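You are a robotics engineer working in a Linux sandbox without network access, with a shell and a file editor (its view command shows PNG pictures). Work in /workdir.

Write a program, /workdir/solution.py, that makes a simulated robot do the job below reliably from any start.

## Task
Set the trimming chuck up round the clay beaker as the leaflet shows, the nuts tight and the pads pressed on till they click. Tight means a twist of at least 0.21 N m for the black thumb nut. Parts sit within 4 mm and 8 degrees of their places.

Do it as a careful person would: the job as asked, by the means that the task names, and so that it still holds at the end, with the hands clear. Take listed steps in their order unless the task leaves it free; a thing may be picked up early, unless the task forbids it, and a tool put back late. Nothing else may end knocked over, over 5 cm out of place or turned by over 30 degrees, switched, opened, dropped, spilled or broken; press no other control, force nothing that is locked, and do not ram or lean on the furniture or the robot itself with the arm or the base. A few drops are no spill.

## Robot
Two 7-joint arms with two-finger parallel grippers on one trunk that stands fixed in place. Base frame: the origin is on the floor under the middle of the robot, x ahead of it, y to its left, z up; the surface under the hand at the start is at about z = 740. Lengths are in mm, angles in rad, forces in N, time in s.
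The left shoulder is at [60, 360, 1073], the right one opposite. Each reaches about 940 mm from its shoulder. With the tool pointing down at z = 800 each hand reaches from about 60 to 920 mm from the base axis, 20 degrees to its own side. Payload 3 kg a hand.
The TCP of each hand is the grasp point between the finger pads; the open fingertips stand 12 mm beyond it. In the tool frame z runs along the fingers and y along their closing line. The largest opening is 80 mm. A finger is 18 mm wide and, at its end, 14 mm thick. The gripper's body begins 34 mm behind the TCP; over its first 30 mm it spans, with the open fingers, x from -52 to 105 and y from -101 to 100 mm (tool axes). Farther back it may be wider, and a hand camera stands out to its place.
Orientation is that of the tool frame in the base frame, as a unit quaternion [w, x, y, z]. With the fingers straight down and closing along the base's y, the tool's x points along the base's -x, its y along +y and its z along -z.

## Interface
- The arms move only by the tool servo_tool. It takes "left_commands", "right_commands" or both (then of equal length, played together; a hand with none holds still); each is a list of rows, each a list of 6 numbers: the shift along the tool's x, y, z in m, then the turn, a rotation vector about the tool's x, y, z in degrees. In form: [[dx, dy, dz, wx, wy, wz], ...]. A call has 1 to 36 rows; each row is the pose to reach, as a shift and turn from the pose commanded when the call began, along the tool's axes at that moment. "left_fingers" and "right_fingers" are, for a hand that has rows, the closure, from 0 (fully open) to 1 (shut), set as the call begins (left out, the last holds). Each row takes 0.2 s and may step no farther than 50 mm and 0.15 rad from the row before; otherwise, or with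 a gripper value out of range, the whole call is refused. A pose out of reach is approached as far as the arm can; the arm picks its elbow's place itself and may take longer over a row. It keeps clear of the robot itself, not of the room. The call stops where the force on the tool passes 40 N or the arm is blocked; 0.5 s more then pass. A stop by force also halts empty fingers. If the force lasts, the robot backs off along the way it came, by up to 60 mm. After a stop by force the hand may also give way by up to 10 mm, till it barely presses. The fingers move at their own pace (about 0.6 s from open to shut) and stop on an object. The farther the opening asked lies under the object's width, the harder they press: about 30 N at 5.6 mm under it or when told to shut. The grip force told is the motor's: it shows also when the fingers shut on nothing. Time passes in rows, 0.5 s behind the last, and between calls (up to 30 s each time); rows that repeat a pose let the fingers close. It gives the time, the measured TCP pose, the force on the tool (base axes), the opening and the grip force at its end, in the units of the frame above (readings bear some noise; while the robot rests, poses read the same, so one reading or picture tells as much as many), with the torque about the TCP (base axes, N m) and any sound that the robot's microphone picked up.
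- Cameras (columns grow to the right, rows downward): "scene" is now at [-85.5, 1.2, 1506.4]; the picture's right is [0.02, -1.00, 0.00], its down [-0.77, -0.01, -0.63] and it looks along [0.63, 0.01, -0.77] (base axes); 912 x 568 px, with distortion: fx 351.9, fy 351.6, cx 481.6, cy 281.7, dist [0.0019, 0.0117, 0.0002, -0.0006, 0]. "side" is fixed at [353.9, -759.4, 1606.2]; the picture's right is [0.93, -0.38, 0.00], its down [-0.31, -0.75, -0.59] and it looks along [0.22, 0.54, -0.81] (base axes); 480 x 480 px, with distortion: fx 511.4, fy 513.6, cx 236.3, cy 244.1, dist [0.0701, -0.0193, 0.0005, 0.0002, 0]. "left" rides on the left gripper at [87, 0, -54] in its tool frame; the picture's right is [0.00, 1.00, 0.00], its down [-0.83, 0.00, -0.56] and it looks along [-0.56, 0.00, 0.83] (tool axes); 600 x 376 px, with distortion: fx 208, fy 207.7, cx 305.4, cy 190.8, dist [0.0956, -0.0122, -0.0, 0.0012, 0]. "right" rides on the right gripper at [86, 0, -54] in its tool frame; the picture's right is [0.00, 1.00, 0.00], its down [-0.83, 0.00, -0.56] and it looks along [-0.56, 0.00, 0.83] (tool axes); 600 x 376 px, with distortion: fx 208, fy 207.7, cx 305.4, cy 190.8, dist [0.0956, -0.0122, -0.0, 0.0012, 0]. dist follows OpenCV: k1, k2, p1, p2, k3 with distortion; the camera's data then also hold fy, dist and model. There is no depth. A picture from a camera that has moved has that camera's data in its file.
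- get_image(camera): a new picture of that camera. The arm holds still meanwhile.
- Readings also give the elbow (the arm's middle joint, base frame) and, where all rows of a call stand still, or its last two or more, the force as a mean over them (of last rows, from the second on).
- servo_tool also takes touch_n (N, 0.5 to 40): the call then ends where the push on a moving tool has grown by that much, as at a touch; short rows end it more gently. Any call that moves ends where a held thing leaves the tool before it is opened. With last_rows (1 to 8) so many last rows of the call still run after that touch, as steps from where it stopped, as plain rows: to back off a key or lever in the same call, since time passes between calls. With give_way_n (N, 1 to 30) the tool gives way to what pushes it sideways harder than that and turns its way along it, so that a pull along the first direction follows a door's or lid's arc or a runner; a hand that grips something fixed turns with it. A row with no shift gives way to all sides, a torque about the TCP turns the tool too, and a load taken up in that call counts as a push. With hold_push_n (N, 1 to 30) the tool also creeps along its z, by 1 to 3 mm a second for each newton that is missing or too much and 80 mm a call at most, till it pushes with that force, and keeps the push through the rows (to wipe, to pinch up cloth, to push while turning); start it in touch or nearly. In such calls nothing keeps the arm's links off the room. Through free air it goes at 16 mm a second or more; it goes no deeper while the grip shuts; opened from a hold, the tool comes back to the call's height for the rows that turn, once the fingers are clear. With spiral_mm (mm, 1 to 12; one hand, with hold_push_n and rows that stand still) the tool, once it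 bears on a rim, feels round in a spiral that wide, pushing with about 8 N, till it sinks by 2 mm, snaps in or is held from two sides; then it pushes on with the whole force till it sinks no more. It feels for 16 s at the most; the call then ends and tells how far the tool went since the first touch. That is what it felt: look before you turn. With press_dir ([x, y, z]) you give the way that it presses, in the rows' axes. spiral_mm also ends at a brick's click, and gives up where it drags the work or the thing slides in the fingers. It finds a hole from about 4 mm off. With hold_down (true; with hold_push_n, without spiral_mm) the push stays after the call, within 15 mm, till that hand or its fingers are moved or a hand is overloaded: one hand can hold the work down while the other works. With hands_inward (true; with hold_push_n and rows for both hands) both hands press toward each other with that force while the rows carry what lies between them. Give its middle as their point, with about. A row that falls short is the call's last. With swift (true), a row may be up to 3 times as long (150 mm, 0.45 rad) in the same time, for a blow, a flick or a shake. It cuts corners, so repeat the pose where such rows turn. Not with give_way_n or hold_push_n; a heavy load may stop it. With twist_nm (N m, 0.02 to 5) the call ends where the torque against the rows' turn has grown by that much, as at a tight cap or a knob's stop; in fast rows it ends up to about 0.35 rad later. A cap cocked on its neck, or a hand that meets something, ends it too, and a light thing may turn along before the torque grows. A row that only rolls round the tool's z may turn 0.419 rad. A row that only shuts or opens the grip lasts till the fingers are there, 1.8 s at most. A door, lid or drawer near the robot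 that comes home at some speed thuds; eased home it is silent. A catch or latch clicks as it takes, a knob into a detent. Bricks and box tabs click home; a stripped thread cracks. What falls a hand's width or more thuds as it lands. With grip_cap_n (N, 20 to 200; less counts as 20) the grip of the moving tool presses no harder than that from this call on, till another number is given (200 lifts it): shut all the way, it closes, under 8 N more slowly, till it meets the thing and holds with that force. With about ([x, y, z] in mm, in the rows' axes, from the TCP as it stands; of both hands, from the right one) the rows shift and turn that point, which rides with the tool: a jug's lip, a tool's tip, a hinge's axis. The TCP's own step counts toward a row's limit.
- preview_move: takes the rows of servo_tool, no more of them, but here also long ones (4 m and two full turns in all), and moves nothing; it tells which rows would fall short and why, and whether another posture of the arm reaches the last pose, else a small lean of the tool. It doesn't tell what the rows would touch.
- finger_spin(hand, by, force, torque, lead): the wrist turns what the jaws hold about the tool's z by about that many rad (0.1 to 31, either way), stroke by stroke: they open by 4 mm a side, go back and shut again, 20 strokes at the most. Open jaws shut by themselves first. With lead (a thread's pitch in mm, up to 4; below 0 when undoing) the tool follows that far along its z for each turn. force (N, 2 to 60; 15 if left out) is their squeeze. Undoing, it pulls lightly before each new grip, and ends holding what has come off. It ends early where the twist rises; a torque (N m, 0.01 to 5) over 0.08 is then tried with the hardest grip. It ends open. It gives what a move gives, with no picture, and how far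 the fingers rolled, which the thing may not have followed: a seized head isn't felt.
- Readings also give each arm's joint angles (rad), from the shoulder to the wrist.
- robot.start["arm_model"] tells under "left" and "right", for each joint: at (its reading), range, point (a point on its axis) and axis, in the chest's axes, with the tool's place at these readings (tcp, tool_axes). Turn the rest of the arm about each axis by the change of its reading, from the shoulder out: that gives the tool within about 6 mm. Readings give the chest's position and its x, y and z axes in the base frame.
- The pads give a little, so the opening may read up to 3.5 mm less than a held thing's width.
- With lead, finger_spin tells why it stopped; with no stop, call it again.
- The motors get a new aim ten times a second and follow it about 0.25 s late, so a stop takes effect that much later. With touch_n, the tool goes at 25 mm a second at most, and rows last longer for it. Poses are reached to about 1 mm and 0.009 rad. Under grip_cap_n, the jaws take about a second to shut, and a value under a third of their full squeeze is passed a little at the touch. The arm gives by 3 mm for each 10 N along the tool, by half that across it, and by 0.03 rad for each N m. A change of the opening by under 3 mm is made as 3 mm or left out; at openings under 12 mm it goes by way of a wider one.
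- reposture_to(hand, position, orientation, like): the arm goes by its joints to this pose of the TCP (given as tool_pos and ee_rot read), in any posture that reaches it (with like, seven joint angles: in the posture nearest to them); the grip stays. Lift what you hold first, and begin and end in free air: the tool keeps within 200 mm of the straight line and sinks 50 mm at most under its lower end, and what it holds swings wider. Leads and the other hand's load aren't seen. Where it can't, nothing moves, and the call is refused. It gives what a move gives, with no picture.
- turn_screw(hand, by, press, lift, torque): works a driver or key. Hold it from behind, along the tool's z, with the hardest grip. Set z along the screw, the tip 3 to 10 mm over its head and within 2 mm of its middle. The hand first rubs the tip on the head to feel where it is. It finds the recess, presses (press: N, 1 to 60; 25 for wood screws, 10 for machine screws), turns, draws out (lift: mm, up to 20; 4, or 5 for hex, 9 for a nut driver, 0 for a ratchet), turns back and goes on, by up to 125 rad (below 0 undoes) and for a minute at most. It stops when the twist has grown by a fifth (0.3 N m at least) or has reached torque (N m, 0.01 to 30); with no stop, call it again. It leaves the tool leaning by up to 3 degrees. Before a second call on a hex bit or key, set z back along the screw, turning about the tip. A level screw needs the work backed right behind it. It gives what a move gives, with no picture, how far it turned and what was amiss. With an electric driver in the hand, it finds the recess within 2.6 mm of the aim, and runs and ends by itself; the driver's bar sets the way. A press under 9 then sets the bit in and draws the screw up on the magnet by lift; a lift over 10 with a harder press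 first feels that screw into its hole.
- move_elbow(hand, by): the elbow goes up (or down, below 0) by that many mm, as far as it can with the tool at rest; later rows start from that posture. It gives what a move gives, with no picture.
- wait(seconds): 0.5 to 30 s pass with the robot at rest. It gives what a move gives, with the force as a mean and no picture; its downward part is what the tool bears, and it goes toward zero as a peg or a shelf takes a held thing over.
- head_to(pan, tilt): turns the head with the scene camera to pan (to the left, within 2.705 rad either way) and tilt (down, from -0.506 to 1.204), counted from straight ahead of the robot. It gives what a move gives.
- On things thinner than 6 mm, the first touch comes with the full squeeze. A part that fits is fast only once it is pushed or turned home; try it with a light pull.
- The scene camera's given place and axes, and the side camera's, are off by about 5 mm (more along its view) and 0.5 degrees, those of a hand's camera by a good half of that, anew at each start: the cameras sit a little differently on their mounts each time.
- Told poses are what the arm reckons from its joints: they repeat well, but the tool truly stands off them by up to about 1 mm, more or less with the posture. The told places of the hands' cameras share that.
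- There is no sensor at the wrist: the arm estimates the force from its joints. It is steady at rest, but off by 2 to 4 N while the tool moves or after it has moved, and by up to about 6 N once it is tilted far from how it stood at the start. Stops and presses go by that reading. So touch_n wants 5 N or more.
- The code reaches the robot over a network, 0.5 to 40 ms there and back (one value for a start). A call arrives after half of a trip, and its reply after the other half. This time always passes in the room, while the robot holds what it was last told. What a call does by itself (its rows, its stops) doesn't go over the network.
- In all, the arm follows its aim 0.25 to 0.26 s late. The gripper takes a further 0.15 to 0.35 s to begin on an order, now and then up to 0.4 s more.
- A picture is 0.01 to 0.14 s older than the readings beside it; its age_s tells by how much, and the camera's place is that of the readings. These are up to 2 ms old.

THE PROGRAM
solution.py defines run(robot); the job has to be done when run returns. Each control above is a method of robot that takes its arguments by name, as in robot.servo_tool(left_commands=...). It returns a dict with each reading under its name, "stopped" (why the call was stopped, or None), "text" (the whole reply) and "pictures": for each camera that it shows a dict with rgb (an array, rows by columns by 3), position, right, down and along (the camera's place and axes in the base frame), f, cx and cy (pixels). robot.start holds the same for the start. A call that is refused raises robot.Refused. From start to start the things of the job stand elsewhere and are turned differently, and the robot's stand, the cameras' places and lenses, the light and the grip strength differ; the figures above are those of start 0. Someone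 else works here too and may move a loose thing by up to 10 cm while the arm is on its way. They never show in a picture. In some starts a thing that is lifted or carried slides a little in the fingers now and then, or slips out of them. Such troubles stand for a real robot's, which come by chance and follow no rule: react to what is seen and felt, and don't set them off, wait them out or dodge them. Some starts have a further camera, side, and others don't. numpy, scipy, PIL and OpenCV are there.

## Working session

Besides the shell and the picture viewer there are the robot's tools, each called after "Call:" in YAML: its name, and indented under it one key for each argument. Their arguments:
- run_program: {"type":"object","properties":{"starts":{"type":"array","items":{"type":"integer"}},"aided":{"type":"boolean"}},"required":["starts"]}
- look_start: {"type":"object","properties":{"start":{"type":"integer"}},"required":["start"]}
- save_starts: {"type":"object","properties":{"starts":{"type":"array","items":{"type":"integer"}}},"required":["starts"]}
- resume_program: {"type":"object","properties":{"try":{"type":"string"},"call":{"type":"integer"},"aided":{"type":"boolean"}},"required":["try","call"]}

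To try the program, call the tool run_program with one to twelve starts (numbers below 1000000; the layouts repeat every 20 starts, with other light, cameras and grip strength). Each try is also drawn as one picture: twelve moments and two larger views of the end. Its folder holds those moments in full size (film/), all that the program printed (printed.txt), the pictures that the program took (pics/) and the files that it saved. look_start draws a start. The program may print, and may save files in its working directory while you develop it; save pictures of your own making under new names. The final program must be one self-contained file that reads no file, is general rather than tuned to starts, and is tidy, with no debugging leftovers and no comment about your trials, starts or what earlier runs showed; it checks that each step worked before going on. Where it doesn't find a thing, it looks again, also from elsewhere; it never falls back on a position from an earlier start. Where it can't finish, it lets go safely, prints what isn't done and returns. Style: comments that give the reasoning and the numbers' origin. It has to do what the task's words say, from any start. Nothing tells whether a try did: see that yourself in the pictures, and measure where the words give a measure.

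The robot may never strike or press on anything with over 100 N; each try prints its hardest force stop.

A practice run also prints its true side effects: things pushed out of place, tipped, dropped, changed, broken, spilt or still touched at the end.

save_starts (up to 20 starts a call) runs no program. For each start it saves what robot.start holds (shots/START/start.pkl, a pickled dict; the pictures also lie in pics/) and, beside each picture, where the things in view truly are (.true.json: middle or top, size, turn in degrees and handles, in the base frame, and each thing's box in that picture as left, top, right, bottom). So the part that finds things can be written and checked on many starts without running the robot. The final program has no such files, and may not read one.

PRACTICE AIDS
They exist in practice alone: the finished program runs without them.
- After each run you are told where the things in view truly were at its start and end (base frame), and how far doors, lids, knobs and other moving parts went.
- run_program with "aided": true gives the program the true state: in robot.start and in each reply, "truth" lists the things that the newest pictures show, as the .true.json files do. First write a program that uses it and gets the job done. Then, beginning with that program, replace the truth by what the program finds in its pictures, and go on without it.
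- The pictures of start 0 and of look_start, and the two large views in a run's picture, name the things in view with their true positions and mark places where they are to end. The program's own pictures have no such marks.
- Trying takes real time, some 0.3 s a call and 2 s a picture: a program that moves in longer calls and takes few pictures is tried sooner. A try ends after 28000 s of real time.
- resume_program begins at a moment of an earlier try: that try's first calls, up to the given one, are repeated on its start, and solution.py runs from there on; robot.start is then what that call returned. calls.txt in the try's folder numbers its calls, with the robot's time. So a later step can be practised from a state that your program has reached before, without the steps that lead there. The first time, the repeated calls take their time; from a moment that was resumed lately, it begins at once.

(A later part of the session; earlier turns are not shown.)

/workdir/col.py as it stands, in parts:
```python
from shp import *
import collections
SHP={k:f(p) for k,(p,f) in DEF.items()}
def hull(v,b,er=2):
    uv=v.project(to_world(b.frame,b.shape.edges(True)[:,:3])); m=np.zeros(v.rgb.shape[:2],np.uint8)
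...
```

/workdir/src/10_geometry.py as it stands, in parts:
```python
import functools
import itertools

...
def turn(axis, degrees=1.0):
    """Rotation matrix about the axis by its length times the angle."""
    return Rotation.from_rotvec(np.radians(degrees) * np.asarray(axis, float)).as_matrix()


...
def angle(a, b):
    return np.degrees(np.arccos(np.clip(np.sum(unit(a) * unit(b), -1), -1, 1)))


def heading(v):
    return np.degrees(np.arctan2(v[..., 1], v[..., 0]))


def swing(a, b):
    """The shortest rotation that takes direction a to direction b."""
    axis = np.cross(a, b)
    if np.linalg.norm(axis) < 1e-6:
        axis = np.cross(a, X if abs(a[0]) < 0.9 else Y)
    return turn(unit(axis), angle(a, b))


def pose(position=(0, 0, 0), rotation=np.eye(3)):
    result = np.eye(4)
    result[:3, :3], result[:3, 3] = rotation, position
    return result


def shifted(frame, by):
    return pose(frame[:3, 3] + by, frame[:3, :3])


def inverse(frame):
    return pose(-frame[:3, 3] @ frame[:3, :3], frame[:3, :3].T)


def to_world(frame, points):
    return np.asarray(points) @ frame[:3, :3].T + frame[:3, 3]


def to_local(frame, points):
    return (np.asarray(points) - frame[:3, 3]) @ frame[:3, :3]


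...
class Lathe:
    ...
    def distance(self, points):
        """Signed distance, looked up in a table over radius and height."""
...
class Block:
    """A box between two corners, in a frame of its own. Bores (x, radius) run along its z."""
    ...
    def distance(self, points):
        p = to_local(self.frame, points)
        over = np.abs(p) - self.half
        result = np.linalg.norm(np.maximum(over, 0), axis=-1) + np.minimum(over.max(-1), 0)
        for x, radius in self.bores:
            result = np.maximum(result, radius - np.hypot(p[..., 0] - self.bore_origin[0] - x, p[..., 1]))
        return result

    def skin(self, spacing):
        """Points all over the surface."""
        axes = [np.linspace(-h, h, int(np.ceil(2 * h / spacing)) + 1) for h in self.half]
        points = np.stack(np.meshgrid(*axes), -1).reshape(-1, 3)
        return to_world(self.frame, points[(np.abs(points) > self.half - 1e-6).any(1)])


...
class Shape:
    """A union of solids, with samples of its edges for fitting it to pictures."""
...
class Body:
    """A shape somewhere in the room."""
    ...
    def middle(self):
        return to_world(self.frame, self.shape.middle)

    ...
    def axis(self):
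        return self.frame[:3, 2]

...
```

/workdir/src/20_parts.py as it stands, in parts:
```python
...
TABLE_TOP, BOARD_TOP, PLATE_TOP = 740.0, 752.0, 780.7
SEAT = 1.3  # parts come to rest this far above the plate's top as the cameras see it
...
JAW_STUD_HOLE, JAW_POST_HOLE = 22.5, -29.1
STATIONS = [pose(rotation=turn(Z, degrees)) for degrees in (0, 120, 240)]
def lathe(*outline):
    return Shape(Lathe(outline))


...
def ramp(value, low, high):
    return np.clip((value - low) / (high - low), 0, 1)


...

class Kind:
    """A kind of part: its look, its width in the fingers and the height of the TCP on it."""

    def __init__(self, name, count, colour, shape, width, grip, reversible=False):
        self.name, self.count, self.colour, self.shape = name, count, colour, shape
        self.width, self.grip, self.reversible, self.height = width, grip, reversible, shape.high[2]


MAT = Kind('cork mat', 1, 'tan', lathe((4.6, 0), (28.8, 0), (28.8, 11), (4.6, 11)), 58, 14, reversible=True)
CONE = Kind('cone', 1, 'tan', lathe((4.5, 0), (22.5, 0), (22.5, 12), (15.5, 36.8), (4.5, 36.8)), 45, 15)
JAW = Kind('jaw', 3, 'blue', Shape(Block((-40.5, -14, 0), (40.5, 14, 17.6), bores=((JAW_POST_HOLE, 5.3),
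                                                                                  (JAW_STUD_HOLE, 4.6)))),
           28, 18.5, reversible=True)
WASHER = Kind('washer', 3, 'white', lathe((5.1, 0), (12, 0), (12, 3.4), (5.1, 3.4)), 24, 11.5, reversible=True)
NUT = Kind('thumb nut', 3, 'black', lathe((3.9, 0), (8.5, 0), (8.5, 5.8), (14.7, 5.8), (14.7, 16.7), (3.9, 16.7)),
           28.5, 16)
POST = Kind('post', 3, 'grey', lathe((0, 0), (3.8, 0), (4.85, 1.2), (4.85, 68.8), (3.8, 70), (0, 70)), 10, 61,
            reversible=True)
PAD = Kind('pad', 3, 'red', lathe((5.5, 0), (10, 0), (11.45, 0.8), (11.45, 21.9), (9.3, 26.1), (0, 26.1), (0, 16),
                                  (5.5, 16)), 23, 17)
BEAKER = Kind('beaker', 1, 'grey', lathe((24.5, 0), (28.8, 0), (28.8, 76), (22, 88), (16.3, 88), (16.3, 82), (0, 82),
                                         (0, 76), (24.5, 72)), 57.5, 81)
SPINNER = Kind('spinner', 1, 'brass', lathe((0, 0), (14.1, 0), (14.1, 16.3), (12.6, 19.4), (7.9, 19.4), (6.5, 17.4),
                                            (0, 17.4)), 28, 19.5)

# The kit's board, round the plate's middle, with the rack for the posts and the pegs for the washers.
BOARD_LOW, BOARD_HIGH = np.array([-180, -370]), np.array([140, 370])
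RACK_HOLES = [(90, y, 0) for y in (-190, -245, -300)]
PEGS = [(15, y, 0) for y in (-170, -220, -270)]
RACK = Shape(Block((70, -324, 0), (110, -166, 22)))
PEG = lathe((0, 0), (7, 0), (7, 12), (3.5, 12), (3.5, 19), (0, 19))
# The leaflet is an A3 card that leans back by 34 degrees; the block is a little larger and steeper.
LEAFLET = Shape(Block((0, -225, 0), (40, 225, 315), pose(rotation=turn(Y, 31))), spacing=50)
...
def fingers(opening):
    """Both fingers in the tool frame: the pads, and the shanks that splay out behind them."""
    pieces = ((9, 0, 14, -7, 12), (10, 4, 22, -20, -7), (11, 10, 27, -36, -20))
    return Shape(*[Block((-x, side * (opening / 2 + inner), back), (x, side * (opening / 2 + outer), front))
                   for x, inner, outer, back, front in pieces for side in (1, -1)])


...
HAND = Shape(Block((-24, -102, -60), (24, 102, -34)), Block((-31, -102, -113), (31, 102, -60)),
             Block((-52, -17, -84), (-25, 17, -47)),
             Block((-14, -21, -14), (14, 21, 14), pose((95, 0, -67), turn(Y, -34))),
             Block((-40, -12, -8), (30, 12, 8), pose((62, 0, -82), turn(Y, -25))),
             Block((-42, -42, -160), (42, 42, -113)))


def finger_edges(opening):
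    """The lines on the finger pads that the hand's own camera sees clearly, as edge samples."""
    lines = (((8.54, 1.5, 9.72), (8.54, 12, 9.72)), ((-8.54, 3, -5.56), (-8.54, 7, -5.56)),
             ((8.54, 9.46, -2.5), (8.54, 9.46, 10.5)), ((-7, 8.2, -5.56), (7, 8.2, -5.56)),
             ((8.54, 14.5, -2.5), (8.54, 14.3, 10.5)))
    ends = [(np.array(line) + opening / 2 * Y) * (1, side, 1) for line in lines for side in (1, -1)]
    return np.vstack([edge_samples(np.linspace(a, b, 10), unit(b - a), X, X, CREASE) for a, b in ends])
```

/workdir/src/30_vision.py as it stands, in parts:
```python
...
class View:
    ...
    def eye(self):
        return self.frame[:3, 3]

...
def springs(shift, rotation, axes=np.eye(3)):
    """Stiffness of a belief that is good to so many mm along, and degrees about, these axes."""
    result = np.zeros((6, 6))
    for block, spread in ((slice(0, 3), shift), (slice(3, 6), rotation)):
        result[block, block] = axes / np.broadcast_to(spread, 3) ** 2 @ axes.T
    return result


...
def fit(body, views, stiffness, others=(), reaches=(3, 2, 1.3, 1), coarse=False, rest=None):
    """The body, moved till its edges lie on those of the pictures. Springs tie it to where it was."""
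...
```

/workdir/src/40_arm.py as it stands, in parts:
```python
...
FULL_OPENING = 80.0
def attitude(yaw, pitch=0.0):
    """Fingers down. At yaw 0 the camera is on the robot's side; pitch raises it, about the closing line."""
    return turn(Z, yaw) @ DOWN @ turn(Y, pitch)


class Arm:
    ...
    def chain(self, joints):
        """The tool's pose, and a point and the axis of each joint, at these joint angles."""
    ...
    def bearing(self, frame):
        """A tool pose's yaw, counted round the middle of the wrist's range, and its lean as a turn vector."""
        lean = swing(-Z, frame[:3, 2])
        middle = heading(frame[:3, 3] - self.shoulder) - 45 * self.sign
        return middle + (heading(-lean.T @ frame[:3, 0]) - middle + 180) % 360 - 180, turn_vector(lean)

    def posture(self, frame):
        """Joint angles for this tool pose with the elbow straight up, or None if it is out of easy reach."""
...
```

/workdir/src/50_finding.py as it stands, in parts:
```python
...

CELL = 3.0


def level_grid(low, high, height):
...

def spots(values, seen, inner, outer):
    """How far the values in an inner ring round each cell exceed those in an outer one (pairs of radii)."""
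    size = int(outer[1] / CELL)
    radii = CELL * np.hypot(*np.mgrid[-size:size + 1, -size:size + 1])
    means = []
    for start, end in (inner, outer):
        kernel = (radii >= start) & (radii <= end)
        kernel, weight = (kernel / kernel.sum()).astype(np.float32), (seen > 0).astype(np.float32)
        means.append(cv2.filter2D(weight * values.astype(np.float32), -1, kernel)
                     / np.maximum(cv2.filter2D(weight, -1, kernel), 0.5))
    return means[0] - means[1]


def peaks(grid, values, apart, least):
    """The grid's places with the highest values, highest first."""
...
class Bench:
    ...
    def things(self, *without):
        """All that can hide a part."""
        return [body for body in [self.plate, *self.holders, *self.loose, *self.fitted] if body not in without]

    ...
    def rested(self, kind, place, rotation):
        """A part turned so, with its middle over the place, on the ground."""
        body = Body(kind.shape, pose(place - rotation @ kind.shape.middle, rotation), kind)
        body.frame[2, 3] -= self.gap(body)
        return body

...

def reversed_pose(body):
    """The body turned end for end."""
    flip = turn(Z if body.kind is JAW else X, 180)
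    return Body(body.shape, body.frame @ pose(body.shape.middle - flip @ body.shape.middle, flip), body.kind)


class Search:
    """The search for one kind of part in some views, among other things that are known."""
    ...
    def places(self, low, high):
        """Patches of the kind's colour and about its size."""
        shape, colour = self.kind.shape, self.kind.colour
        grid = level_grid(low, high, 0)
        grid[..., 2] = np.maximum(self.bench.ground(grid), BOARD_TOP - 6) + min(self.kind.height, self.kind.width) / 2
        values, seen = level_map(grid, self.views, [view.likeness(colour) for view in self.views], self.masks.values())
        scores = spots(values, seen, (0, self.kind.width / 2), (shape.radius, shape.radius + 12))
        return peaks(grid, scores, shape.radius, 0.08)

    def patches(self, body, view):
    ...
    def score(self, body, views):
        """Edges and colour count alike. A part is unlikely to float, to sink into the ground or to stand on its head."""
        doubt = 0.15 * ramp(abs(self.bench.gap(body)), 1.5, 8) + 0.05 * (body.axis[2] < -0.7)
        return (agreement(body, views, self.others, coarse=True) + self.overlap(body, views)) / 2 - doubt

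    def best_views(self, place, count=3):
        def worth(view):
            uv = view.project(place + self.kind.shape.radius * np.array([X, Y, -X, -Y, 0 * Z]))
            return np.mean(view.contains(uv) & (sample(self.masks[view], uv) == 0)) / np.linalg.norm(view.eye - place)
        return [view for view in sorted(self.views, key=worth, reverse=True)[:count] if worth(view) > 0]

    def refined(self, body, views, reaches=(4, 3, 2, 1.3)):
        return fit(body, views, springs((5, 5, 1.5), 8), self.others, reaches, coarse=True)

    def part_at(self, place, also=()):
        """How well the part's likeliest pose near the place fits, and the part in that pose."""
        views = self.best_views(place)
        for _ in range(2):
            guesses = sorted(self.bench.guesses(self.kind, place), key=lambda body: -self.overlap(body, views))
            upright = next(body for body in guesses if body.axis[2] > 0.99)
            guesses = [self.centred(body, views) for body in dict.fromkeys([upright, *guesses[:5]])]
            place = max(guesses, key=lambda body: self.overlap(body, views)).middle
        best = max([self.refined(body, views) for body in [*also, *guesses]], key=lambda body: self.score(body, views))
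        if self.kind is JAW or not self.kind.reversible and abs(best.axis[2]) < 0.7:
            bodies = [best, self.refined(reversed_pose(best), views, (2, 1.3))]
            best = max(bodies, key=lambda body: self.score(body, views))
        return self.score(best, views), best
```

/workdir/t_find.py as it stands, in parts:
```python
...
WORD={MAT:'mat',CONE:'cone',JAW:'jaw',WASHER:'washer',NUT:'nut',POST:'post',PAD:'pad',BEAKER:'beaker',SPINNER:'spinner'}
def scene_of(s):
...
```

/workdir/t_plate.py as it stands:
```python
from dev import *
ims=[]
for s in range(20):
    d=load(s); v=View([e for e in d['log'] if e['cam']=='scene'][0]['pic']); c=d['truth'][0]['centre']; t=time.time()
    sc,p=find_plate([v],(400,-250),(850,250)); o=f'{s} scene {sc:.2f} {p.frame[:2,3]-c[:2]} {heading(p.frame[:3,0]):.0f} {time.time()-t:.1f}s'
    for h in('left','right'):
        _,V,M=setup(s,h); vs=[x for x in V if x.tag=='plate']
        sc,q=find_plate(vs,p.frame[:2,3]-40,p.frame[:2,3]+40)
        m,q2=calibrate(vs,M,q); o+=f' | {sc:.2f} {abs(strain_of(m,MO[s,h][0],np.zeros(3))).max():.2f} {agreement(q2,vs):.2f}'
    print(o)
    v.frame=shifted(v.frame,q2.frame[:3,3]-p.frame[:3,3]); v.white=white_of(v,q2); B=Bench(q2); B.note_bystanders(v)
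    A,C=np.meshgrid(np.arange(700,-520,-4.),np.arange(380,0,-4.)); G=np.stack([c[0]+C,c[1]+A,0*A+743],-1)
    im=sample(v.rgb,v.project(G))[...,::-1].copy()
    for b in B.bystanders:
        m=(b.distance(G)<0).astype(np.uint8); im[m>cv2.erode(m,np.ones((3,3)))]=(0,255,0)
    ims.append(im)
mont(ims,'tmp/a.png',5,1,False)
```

View /workdir/tmp/a.png

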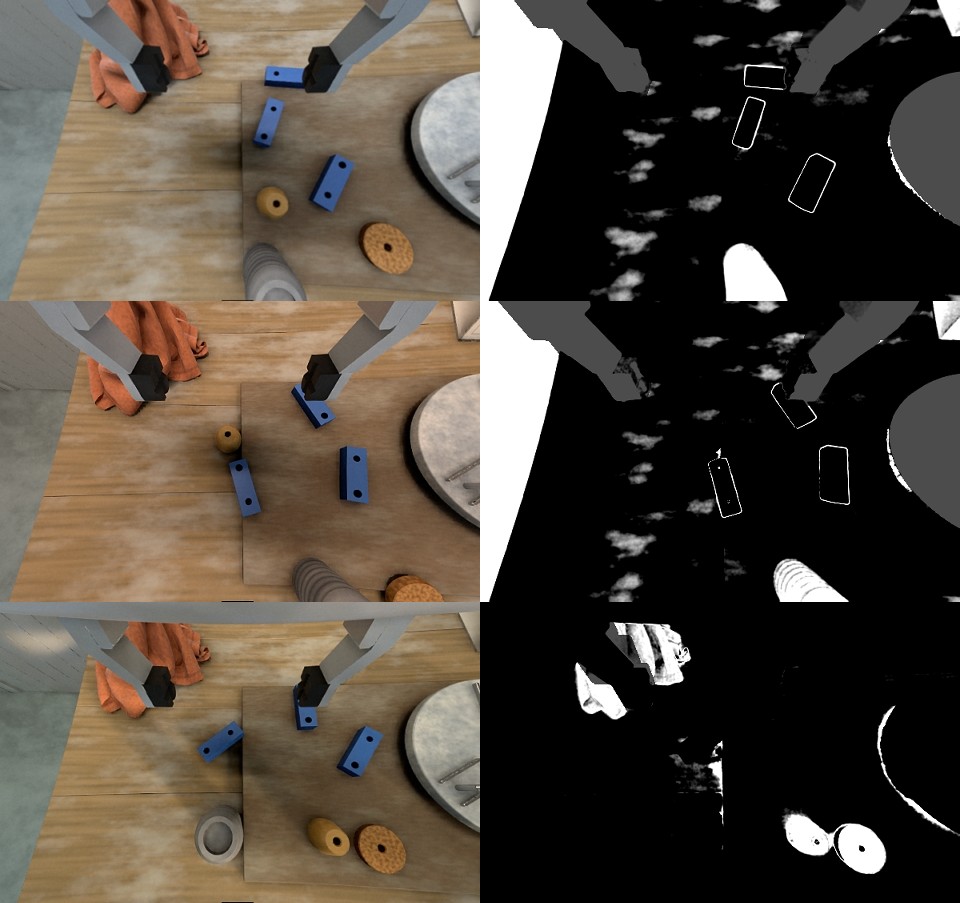

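```bash
cd /workdir
python - <<'E'
s=open('src/50_finding.py').read()
s=s.replace("    return means[0] - means[1]\n","    return means[0] - strictness * means[1]\n").replace("def spots(values, seen, inner, outer):","def spots(values, seen, inner, outer, strictness=1.0):")
s=s.replace("(shape.radius, shape.radius + 12))","(shape.radius, shape.radius + 12), 1.5)")
s=s.replace("0.05 * (body.axis[2] < -0.7)","0.08 * (body.axis[2] < -0.7)")
s=s.replace('''        return peaks(grid, scores, shape.radius, 0.08)
''','''        return (place for place in peaks(grid, scores, shape.radius, 0.08)
                if all(body.distance(place[None])[0] > 0 for body in self.bench.bystanders))
''')
s+='''
    def part_within(self, low, high):
        """The same for the likeliest part in a stretch of the bench."""
        best = 0, None
        for place in itertools.islice(self.places(low, high), 5):
            best = max(best, self.part_at(place), key=lambda pair: pair[0])
            if best[0] > SURE + 0.1:
                break
        return best

    def measured(self, body):
        """The part, fitted finely. If it stands about upright with its middle borne, it stands quite upright."""
        views, ground = self.best_views(body.middle), self.bench.ground(body.middle + 3 * np.array([X, Y, -X, -Y]))
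        if body.axis[2] < 0 and self.kind.reversible:
            body = reversed_pose(body, X)
        free = fit(body, views, springs((2, 2, 1), 4), self.others, reaches=(1.5, 1))
        if angle(free.axis, Z) < 10 and np.ptp(ground) == 0 and abs(free.frame[2, 3] - ground[0]) < 4:
            level = Body(body.shape, pose((*free.frame[:2, 3], ground[0]), swing(free.axis, Z) @ free.frame[:3, :3]), self.kind)
            return fit(level, views, springs((2, 2, 0.1), (0.05, 0.05, 3)), self.others, reaches=(1.5, 1, 1))
        return free
'''
s=s.replace('''def reversed_pose(body):
    """The body turned end for end."""
    flip = turn(Z if body.kind is JAW else X, 180)
''','''def reversed_pose(body, axis):
    """The body turned by half a turn about one of its axes, through its middle."""
    flip = turn(axis, 180)
''').replace("self.refined(reversed_pose(best), views, (2, 1.3))","self.refined(reversed_pose(best, Z if self.kind is JAW else X), views, (2, 1.3))")
s=s.replace("CELL = 3.0\n","CELL = 3.0\nSURE = 0.52  # a part in plain view scores 0.6 to 0.9; wood grain, shadows and wrong poses stay under 0.5\n")
open('src/50_finding.py','w').write(s)

s=open('src/20_parts.py').read()
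a=s.index('class Kind:'); b=s.index("# The kit's board")
s=s[:a]+'''class Kind:
    """A kind of part. The fingers hold it by a band of heights, where it is widest, with the TCP at one of `grips`."""

    def __init__(self, name, count, colour, shape, width, band, grips, reversible=False):
        self.name, self.count, self.colour, self.shape = name, count, colour, shape
        self.width, self.band, self.grips, self.reversible = width, band, grips, reversible


MAT = Kind('cork mat', 1, 'tan', lathe((4.6, 0), (28.8, 0), (28.8, 11), (4.6, 11)),
           width=58, band=(0, 12), grips=(14,), reversible=True)
CONE = Kind('cone', 1, 'tan', lathe((4.5, 0), (22.5, 0), (22.5, 12), (15.5, 36.8), (4.5, 36.8)),
            width=45, band=(0, 13), grips=(15,))
JAW = Kind('jaw', 3, 'blue',
           Shape(Block((-40.5, -14, 0), (40.5, 14, 17.6), bores=((JAW_POST_HOLE, 5.3), (JAW_STUD_HOLE, 4.6)))),
           width=28, band=(0, 18), grips=(18.5,), reversible=True)
WASHER = Kind('washer', 3, 'white', lathe((5.1, 0), (12, 0), (12, 3.4), (5.1, 3.4)),
              width=24, band=(0, 4), grips=(10.5, 8), reversible=True)
NUT = Kind('thumb nut', 3, 'black', lathe((3.9, 0), (8.5, 0), (8.5, 5.8), (14.7, 5.8), (14.7, 16.7), (3.9, 16.7)),
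           width=29, band=(6, 17), grips=(15,))
POST = Kind('post', 3, 'grey', lathe((0, 0), (3.8, 0), (4.85, 1.2), (4.85, 68.8), (3.8, 70), (0, 70)),
            width=10, band=(1, 69), grips=(58,), reversible=True)
PAD = Kind('pad', 3, 'red',
           lathe((5.5, 0), (10, 0), (11.45, 0.8), (11.45, 21.9), (9.3, 26.1), (0, 26.1), (0, 16), (5.5, 16)),
           width=23, band=(1, 22), grips=(16, 22))
BEAKER = Kind('beaker', 1, 'grey',
              lathe((24.5, 0), (28.8, 0), (28.8, 76), (22, 88), (16.3, 88), (16.3, 82), (0, 82), (0, 76), (24.5, 72)),
              width=57.5, band=(0, 76), grips=(80, 68))
SPINNER = Kind('spinner', 1, 'brass',
               lathe((0, 0), (14.1, 0), (14.1, 16.3), (12.6, 19.4), (7.9, 19.4), (6.5, 17.4), (0, 17.4)),
               width=28, band=(0, 16), grips=(19,))

'''+s[b:]
s=s.replace('''def finger_edges(''','''HAND_SKIN = np.vstack([block.skin(9) for block in HAND.solids])


@functools.cache
def finger_skin(opening):
    return np.vstack([block.skin(4.7) for block in fingers(opening).solids])


def finger_edges(''').replace("Block((-42, -42, -160), (42, 42, -113)))\n\n\nHAND_SKIN","Block((-42, -42, -160), (42, 42, -113)))\nHAND_SKIN")
open('src/20_parts.py','w').write(s)
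s=open('src/50_finding.py').read()
s=s.replace("min(self.kind.height, self.kind.width) / 2","min(shape.high[2], self.kind.width) / 2")
open('src/50_finding.py','w').write(s)
s=open('src/10_geometry.py').read()
s=s.replace("import functools\n","import collections\nimport functools\n")
open('src/10_geometry.py','w').write(s)
E
cat > src/60_planning.py <<'E'


# ----------------------------------------------------------------------------
# Choosing grips. Everything on the bench stands on it, so a hand that is clear in some pose
# can also come straight down to that pose: only the end poses need checking.
# ----------------------------------------------------------------------------

# The arm takes the part with the tool at `pick` and the fingers opened so wide, and brings it to `frame`.
Plan = collections.namedtuple('Plan', 'cost arm part pick opening frame')
RELEASE = 8  # the fingers open this much wider than a part to let it go


def clearance(points, bodies, within=15.0):
    return min([body.distance(points, within).min() for body in bodies], default=within)


def finger_tip_depth(pitch):
    """How far the pads' lowest corner (12 mm ahead of the TCP, 9 mm aside) lies under the TCP."""
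    return 12 * np.cos(np.radians(pitch)) + 9 * abs(np.sin(np.radians(pitch)))


def reach_cost(arm, tool, obstacles):
    """What speaks against this tool pose for the arm and the hand's body; infinite if it can't be."""
    joints = arm.posture(tool)
    if joints is None:
        return np.inf
    _, points, axes = arm.chain(joints)
    # The wrist and the forearm lie within 60 mm of these points.
    wrist = np.vstack([points[4] + np.outer((-60, 0, 60), axes[5]), points[4] - np.outer((80, 160, 240), axes[4])])
    room = min(clearance(wrist, obstacles, 75) - 60, clearance(to_world(tool, HAND_SKIN), obstacles))
    slack = np.minimum(joints - arm.model['range'][:, 0], arm.model['range'][:, 1] - joints).min()
    cost = 3 * ramp(-joints[3], -1.2, -0.85) + abs(joints[2]) + abs(joints[4]) / 3 + 2 * ramp(-slack, -0.7, -0.15)
    return np.inf if room < 4 else cost + 2 * ramp(-room, -12, -4)


def finger_room(tool, opening, obstacles):
    return clearance(to_world(tool, finger_skin(round(opening))), obstacles)


def grips(bench, part, pitches, rolls=(0,)):
    """Ways to hold the part, in groups that differ only in the side from which the hand comes."""
    kind, frame = part.kind, part.frame
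    if kind is JAW:
        centres, sides = [(x, 0, kind.grips[0]) for x in (0, 15, -15, 28, -28)], (0, 180)
    else:
        # With its y level, the sides below include those from which a lying part can be held.
        frame = pose(frame[:3, 3], turn(Z, heading(part.axis)) @ turn(Y, angle(part.axis, Z)))
        centres, sides = [(0, 0, height) for height in kind.grips], range(0, 360, 15)
    choices = [((pitch / 17) ** 2 + 0.6 * rank + abs(roll) / 3, centre, pitch, roll)
               for rank, centre in enumerate(centres) for pitch in pitches for roll in rolls]
    for cost, centre, pitch, roll in sorted(choices):
        group = []
        for side in sides:
            tool = frame @ pose(centre + (finger_tip_depth(pitch) - 12) * Z, attitude(side, pitch) @ turn(X, roll))
            lean = angle(tool[:3, 2], -Z)
            if lean > 62 or abs(tool[2, 1]) > 0.45:
                continue
            tips = to_world(tool, finger_skin(round(kind.width + 10)))
            tool[2, 3] += max(0, 1.2 - np.min(tips[:, 2] - bench.ground(tips)))
            line = to_local(tool, to_world(frame, np.linspace(*[(*centre[:2], end) for end in kind.band], 50)))
            held = np.mean((np.abs(line[:, 0]) < 9) & (line[:, 2] > -7) & (line[:, 2] < 12)) * np.ptp(kind.band)
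            if held > min(4.5, 0.55 * np.ptp(kind.band)):
                group.append((lean / 40 + 2 * (1 - min(held / min(10, np.ptp(kind.band)), 1)), tool))
        yield cost, group


def best_picks(bench, arm, part, group):
    """The two cheapest tool poses of the group that the arm can take, as (cost, tool, opening)."""
    obstacles, near = bench.obstacles(), bench.things(part) + bench.bystanders + bench.floors[1:]
    if part.kind is WASHER:
        near = [body for body in near if body.shape is not PEG or np.linalg.norm(body.middle - part.middle) > 20]
    picks = []
    for cost, tool in group:
        rooms = [(finger_room(tool, part.kind.width + spare, near), spare) for spare in (12, 6)]
        # The pads may land up to a millimetre off, on a neighbour as on the part itself.
        room, spare = max(rooms, key=lambda pair: min(pair[0], pair[1] / 2))
        if room > 1:
            cost += 2 * ramp(-min(room, spare / 2), -5, -1) + reach_cost(arm, tool, obstacles)
            picks.append((cost, tool, min(part.kind.width + spare, FULL_OPENING)))
    return sorted([pick for pick in picks if pick[0] < np.inf], key=lambda pick: pick[0])[:2]


def placing_cost(bench, arm, part, pick, frame, fall):
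    """What speaks against bringing the part to this pose. It may be let go up to `fall` above it."""
    tool, obstacles = frame @ inverse(part.frame) @ pick, bench.obstacles(part)
    for height in np.arange(1, fall + 1.1, 2):
        room = finger_room(shifted(tool, height * Z), part.kind.width + RELEASE, obstacles)
        if room > 1:
            twist = abs(arm.bearing(tool)[0] - arm.bearing(pick)[0])
            return height / 3 + ramp(-room, -4, -1) + twist / 200 + reach_cost(arm, tool, obstacles)
    return np.inf


def turned_frames(frame, step):
    return [frame @ pose(rotation=turn(Z, yaw)) for yaw in range(0, 360, step)]


def plan_fitting(bench, arms, part, frame):
    """The best plan that takes the part straight to its place, or None."""
    kind, best = part.kind, None
    steepest, fall = {POST: 50, PAD: 45, NUT: 40}.get(kind, 30), 0 if kind in (PAD, NUT) else 6
    frames = [frame] if kind is JAW else turned_frames(frame, 15)
    for base, group in grips(bench, part, range(-steepest, steepest + 1, 5)):
        if best and base + 1.5 > best.cost:
            break
        for arm in arms:
            for cost, pick, opening in best_picks(bench, arm, part, group):
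                for end in frames if not best or base + cost < best.cost else ():
                    total = base + cost + placing_cost(bench, arm, part, pick, end, fall)
                    if total < (best.cost if best else np.inf):
                        best = Plan(total, arm, part, pick, opening, end)
    return best


def free_spots(bench, part):
    """Level places with room round them, those in easy reach of both arms first."""
    spots = [to_world(bench.board, (x, y, 0)) for x in range(-145, 110, 40) for y in range(-320, 321, 40)]
    if part.kind.width < 30 and part.kind is not JAW:
        spots += [to_world(bench.plate.frame @ station, (-95, 0, SEAT)) for station in STATIONS]
    others = [body for body in bench.things(part) if body is not bench.plate]
    room = max(part.shape.radius + 14, 32)
    spots = [spot for spot in spots if clearance(spot[None] + 8 * Z, others, room) >= room
             and (spot[2] > PLATE_TOP or np.linalg.norm((spot - bench.plate.frame[:3, 3])[:2]) > 120 + room)]
    return sorted(spots, key=lambda spot: np.hypot(spot[0] - 520, spot[1] / 2) + np.linalg.norm(spot - part.middle) / 4)


def plans_to_set_down(bench, arms, part, attitudes, rolls=(0,)):
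    """Plans that put the part on a free spot in one of these attitudes, turned as suits the arm."""
    spots = free_spots(bench, part)
    spots = spots[:6] + [spot for spot in spots[6:] if spot[2] > PLATE_TOP]
    picks = [(base + cost, arm, pick, opening) for base, group in grips(bench, part, range(-140, 141, 10), rolls)
             for arm in arms for cost, pick, opening in best_picks(bench, arm, part, group)]

    def ease(pick):
        """The turn of the part is best shared evenly between the leans at both ends."""
        leans = [angle((rotation @ part.frame[:3, :3].T @ pick[2][:3, :3])[:, 2], -Z) for rotation in attitudes]
        return (angle(pick[2][:3, 2], -Z) ** 2 + min(leans) ** 2) / 17 ** 2 + pick[0] / 10

    for _, arm, pick, opening in sorted(picks, key=ease)[:8]:
        for spot in spots:
            frames = [bench.rested(part.kind, spot, turn(Z, yaw) @ rotation).frame
                      for rotation in attitudes for yaw in range(0, 360, 30)]
            costs = [placing_cost(bench, arm, part, pick, frame, 0) for frame in frames]
            for index in np.argsort(costs)[:4]:
                if costs[index] < 5:
                    yield Plan(costs[index], arm, part, pick, opening, frames[index])


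def plan_regrip(bench, arms, part, frame):
    """A plan that brings a part which can't go straight to its place into a better pose, or None."""
    tilt = angle(part.axis, Z)
    lying = [turn(Y, 90)] if part.kind is not JAW else []
    if tilt > 140:
        return next(plans_to_set_down(bench, arms, part, lying), None)
    if part.kind is not POST:
        for plan in itertools.islice(plans_to_set_down(bench, arms, part, [np.eye(3)]), 6):
            if then_possible(bench, arms, plan, frame, plan_fitting):
                return plan
    if tilt > 50:
        for plan in itertools.islice(plans_to_set_down(bench, arms, part, lying), 12):
            if then_possible(bench, arms, plan, frame, plan_fitting) or then_possible(
                    bench, arms, plan, [np.eye(3)], lambda *args: next(plans_to_set_down(*args), None)):
                return plan
    # Last, a grip that sits askew will do to bring the part nearer as it is.
    return next(plans_to_set_down(bench, arms, part, [part.frame[:3, :3]], rolls=(-15, 15)), None)


def then_possible(bench, arms, plan, goal, planner):
    """Whether the planner finds a way on from where the plan leaves the part."""
    before, plan.part.frame = plan.part.frame, plan.frame
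    found = planner(bench, arms, plan.part, goal)
    plan.part.frame = before
    return found is not None


def plan_strokes(bench, arms, nut):
    """An arm, a pitch, and the yaws from and to which it can turn the nut about its stud."""
    obstacles, best = bench.obstacles(nut), (0, None)
    for pitch, arm in itertools.product(sorted(range(-30, 31, 5), key=abs), arms):
        # Clockwise is toward lower yaws.
        yaws = heading(nut.middle - arm.shoulder) - 45 * arm.sign + np.arange(160, -161, -10)
        if 200 - 2 * abs(pitch) < best[0]:
            break
        costs = np.array([reach_cost(arm, nut_grip(nut.frame[:3, 3], yaw, pitch), obstacles) for yaw in yaws])
        for first, last in itertools.combinations(range(len(yaws)), 2):
            worth = 10 * (last - first) - 2 * abs(pitch) - 15 * costs[first:last + 1].max()
            if last - first <= 20 and worth + 100 > best[0]:
                best = worth + 100, (arm, pitch, yaws[first], yaws[last])
    return best[1]


def nut_grip(foot, yaw, pitch):
    return pose(foot + (NUT.grips[0] + finger_tip_depth(pitch) - 12) * Z, attitude(yaw, pitch))
E
sed -i 's/if 200 - 2 \* abs(pitch) < best\[0\]/if 300 - 2 * abs(pitch) < best[0] + 20/' src/60_planning.py
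cat > t_plan.py <<'E'
from t_find import *
KW={w:k for k,w in WORD.items()}
def desc(p): return f'{p.arm.side[0]}{p.cost:.0f}' + (f'(b{angle((inverse(p.part.frame)@p.pick)[:3,2],-Z):.0f},l{angle(p.pick[:3,2],-Z):.0f})' if angle(p.pick[:3,2],-Z)>4 or angle((inverse(p.part.frame)@p.pick)[:3,2],-Z)>4 else '')
for s in map(int,sys.argv[1:]):
    d,B,V=scene_of(s); A=arms(s); t0=time.time()
    B.loose=[Body(POST.shape,B.board@pose(p),POST) for p in RACK_HOLES]+[Body(WASHER.shape,B.board@pose(p)@pose(12*Z),WASHER) for p in PEGS]
    S=[v for v in V if v.tag in('survey','plate')]; out=''
    for k in(JAW,PAD,SPINNER,MAT,CONE,BEAKER,NUT):
        for i in range(k.count):
            x,b=Search(B,k,S+([v for v in V if 'beaker' in v.tag] if k is BEAKER else []),B.things()).part_within(B.board[:2,3]+(-215,-500),B.board[:2,3]+(190,560)); B.loose.append(b)
    for b in B.loose[6:]:
        se=Search(B,b.kind,V,B.things(b)); x,n=se.part_at(b.middle,[b]); b.frame=se.measured(n).frame
        if x<.6: out+=f' low {WORD[b.kind]} {x:.2f}'
    for t in d['truth'][1:]:
        b=min([b for b in B.loose if t['name'].endswith(WORD[b.kind])],key=lambda b:np.linalg.norm(b.middle-t['centre'])); e=np.linalg.norm(b.middle-t['centre']); tl=angle(b.axis,Z)
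        ye=abs((heading(b.frame[:3,0])-t['yaw']+180)%360-180) if b.kind is JAW else 0
        if e>1.8 or abs(tl-t['tilt'])>2.5 or ye>2: out+=f" !{WORD[b.kind]} e{e:.1f} tilt {tl:.0f}/{t['tilt']} y{ye:.0f}"
    P=B.plate.frame; t0=time.time()
    st=lambda r,z:[P@S@pose((r,0,SEAT+z)) for S in STATIONS]
    for k,fs in((MAT,st(0,0)[:1]),(CONE,st(0,12)[:1]),(JAW,st(71.8,0)),(WASHER,st(94.3,18)),(NUT,st(94.3,29)),(POST,st(42.7,0)),(PAD,st(42.7,54)),(BEAKER,st(0,12)[:1]),(SPINNER,st(0,94)[:1])):
        out+=' '+WORD[k][:3]+':'
        for f in fs:
            for tries in range(4):
                parts=[b for b in B.loose if b.kind is k]
                ps=[p for b in parts if (p:=plan_fitting(B,A,b,f))]
                if ps: break
                p=plan_regrip(B,A,parts[0],f)
                if not p: break
                out+='['+desc(p)+f' to {(p.frame[:3,3]-P[:3,3]).round()} t{angle(p.frame[:3,2],Z):.0f}]'; p.part.frame=p.frame
            if not ps: out+='FAIL,'; b=parts[0]; print(s,WORD[k],b.middle-P[:3,3],b.axis)
            else: p=min(ps,key=lambda p:p.cost); out+=desc(p)+','; b=p.part
            B.loose.remove(b); b.frame=f; B.fitted.append(b)
            if k is NUT:
                b.frame=shifted(f,-7*Z); r=plan_strokes(B,A,b); out+=f'<{r[0].side[0]}{r[1]},{r[2]-r[3]:.0f}>' if r else '<NONE>'
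    print(s,f'{time.time()-t0:.0f}s',out,flush=True)
E
export OMP_NUM_THREADS=1 OPENBLAS_NUM_THREADS=1; timeout 500 python t_plan.py 0 1 2 > tmp/o1.txt 2>&1 & timeout 500 python t_plan.py 7 12 > tmp/o2.txt 2>&1; wait; cat tmp/o1.txt tmp/o2.txt
```

```text
0 beaker [-135.12  422.02  -13.32] [-0.1   0.99  0.01]
0 45s  mat:r3, con:r1, jaw:r1,r6(b20,l20),[r2(b33,l33) to [-25. 200. -29.] t0]r2(b5,l5), was:r1,r2,r2, nut:r1,<r0,200>r2,<r0,200>l2,<r0,200> pos:r0,r0,r0, pad:r1,r2,r10(b40,l50), bea:FAIL, spi:r1,
1 jaw [ 54.76 200.06 -10.05] [0.32 0.01 0.95]
1 168s  mat:r3(b5,l5), con:r5(b20,l20), jaw:l4(b5,l5),[l1(b15,l10) to [ 56. 238. -18.] t18][l0(b15,l10) to [ 56. 198. -18.] t18][l1(b18,l1) to [ 52. 200. -18.] t18][l0(b18,l1) to [ 52. 200. -18.] t18]FAIL,[r1(b30,l30) to [-145.  160.  -29.] t0]r1(b5,l5), was:r6(b25,l25),r2(b5,l5),r1, nut:r5(b30,l11),<l-10,50>r2(b5,l5),<r0,200>r4(b15,l44),<r0,200> pos:r1(b10,l10),r0,r0, pad:r2(b10,l10),r0,r1, bea:l2(b15,l15), spi:r1,
2 cone [-78.58 326.   -10.63] [ 0. -0.  1.]
2 61s  mat:r3(b5,l5), con:FAIL, jaw:[r1(b15,l15) to [-105.  160.  -29.] t0]r1,[l1(b30,l30) to [-25. 200. -29.] t0]r3(b10,l10),[l1(b30,l30) to [-25. 200. -29.] t0]r6(b5,l5), was:r1,r2(b5,l5),r1, nut:r1,<r0,200>r1,<r0,200>r2,<r0,200> pos:r0,r0,r0, pad:r0,r1,l1(b5,l5), bea:r3(b20,l20), spi:r1,
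7 jaw [122.67 204.78 -19.91] [ 0. -0.  1.]
7 74s  mat:r3(b5,l5), con:r3(b10,l10), jaw:r6(b15,l15),FAIL,[l2(b30,l30) to [-105.  200.  -29.] t0]r1, was:r2(b15,l15),r2(b5,l5),r1, nut:r3(b15,l15),<r-15,150>r1,<r0,200>r1,<r0,200> pos:r0,r0,r1, pad:r1,r1,r10(b45,l44), bea:[l4(b70,l19) to [-146.  240.  -29.] t0]r1, spi:r1,
12 cone [ 18.06 389.67 -16.12] [0.   0.34 0.94]
12 60s  mat:r3, con:FAIL, jaw:r3(b5,l5),r7(b20,l12),[l1(b30,l30) to [ 55. 200. -29.] t0]r2(b10,l10), was:r1,r2,r2(b10,l10), nut:r2,<r0,200>r2(b5,l5),<r0,200>r3(b10,l10),<r0,200> pos:r0,r0,r0, pad:l2(b10,l10),r2,r9(b30,l30), bea:r2, spi:r2,
```

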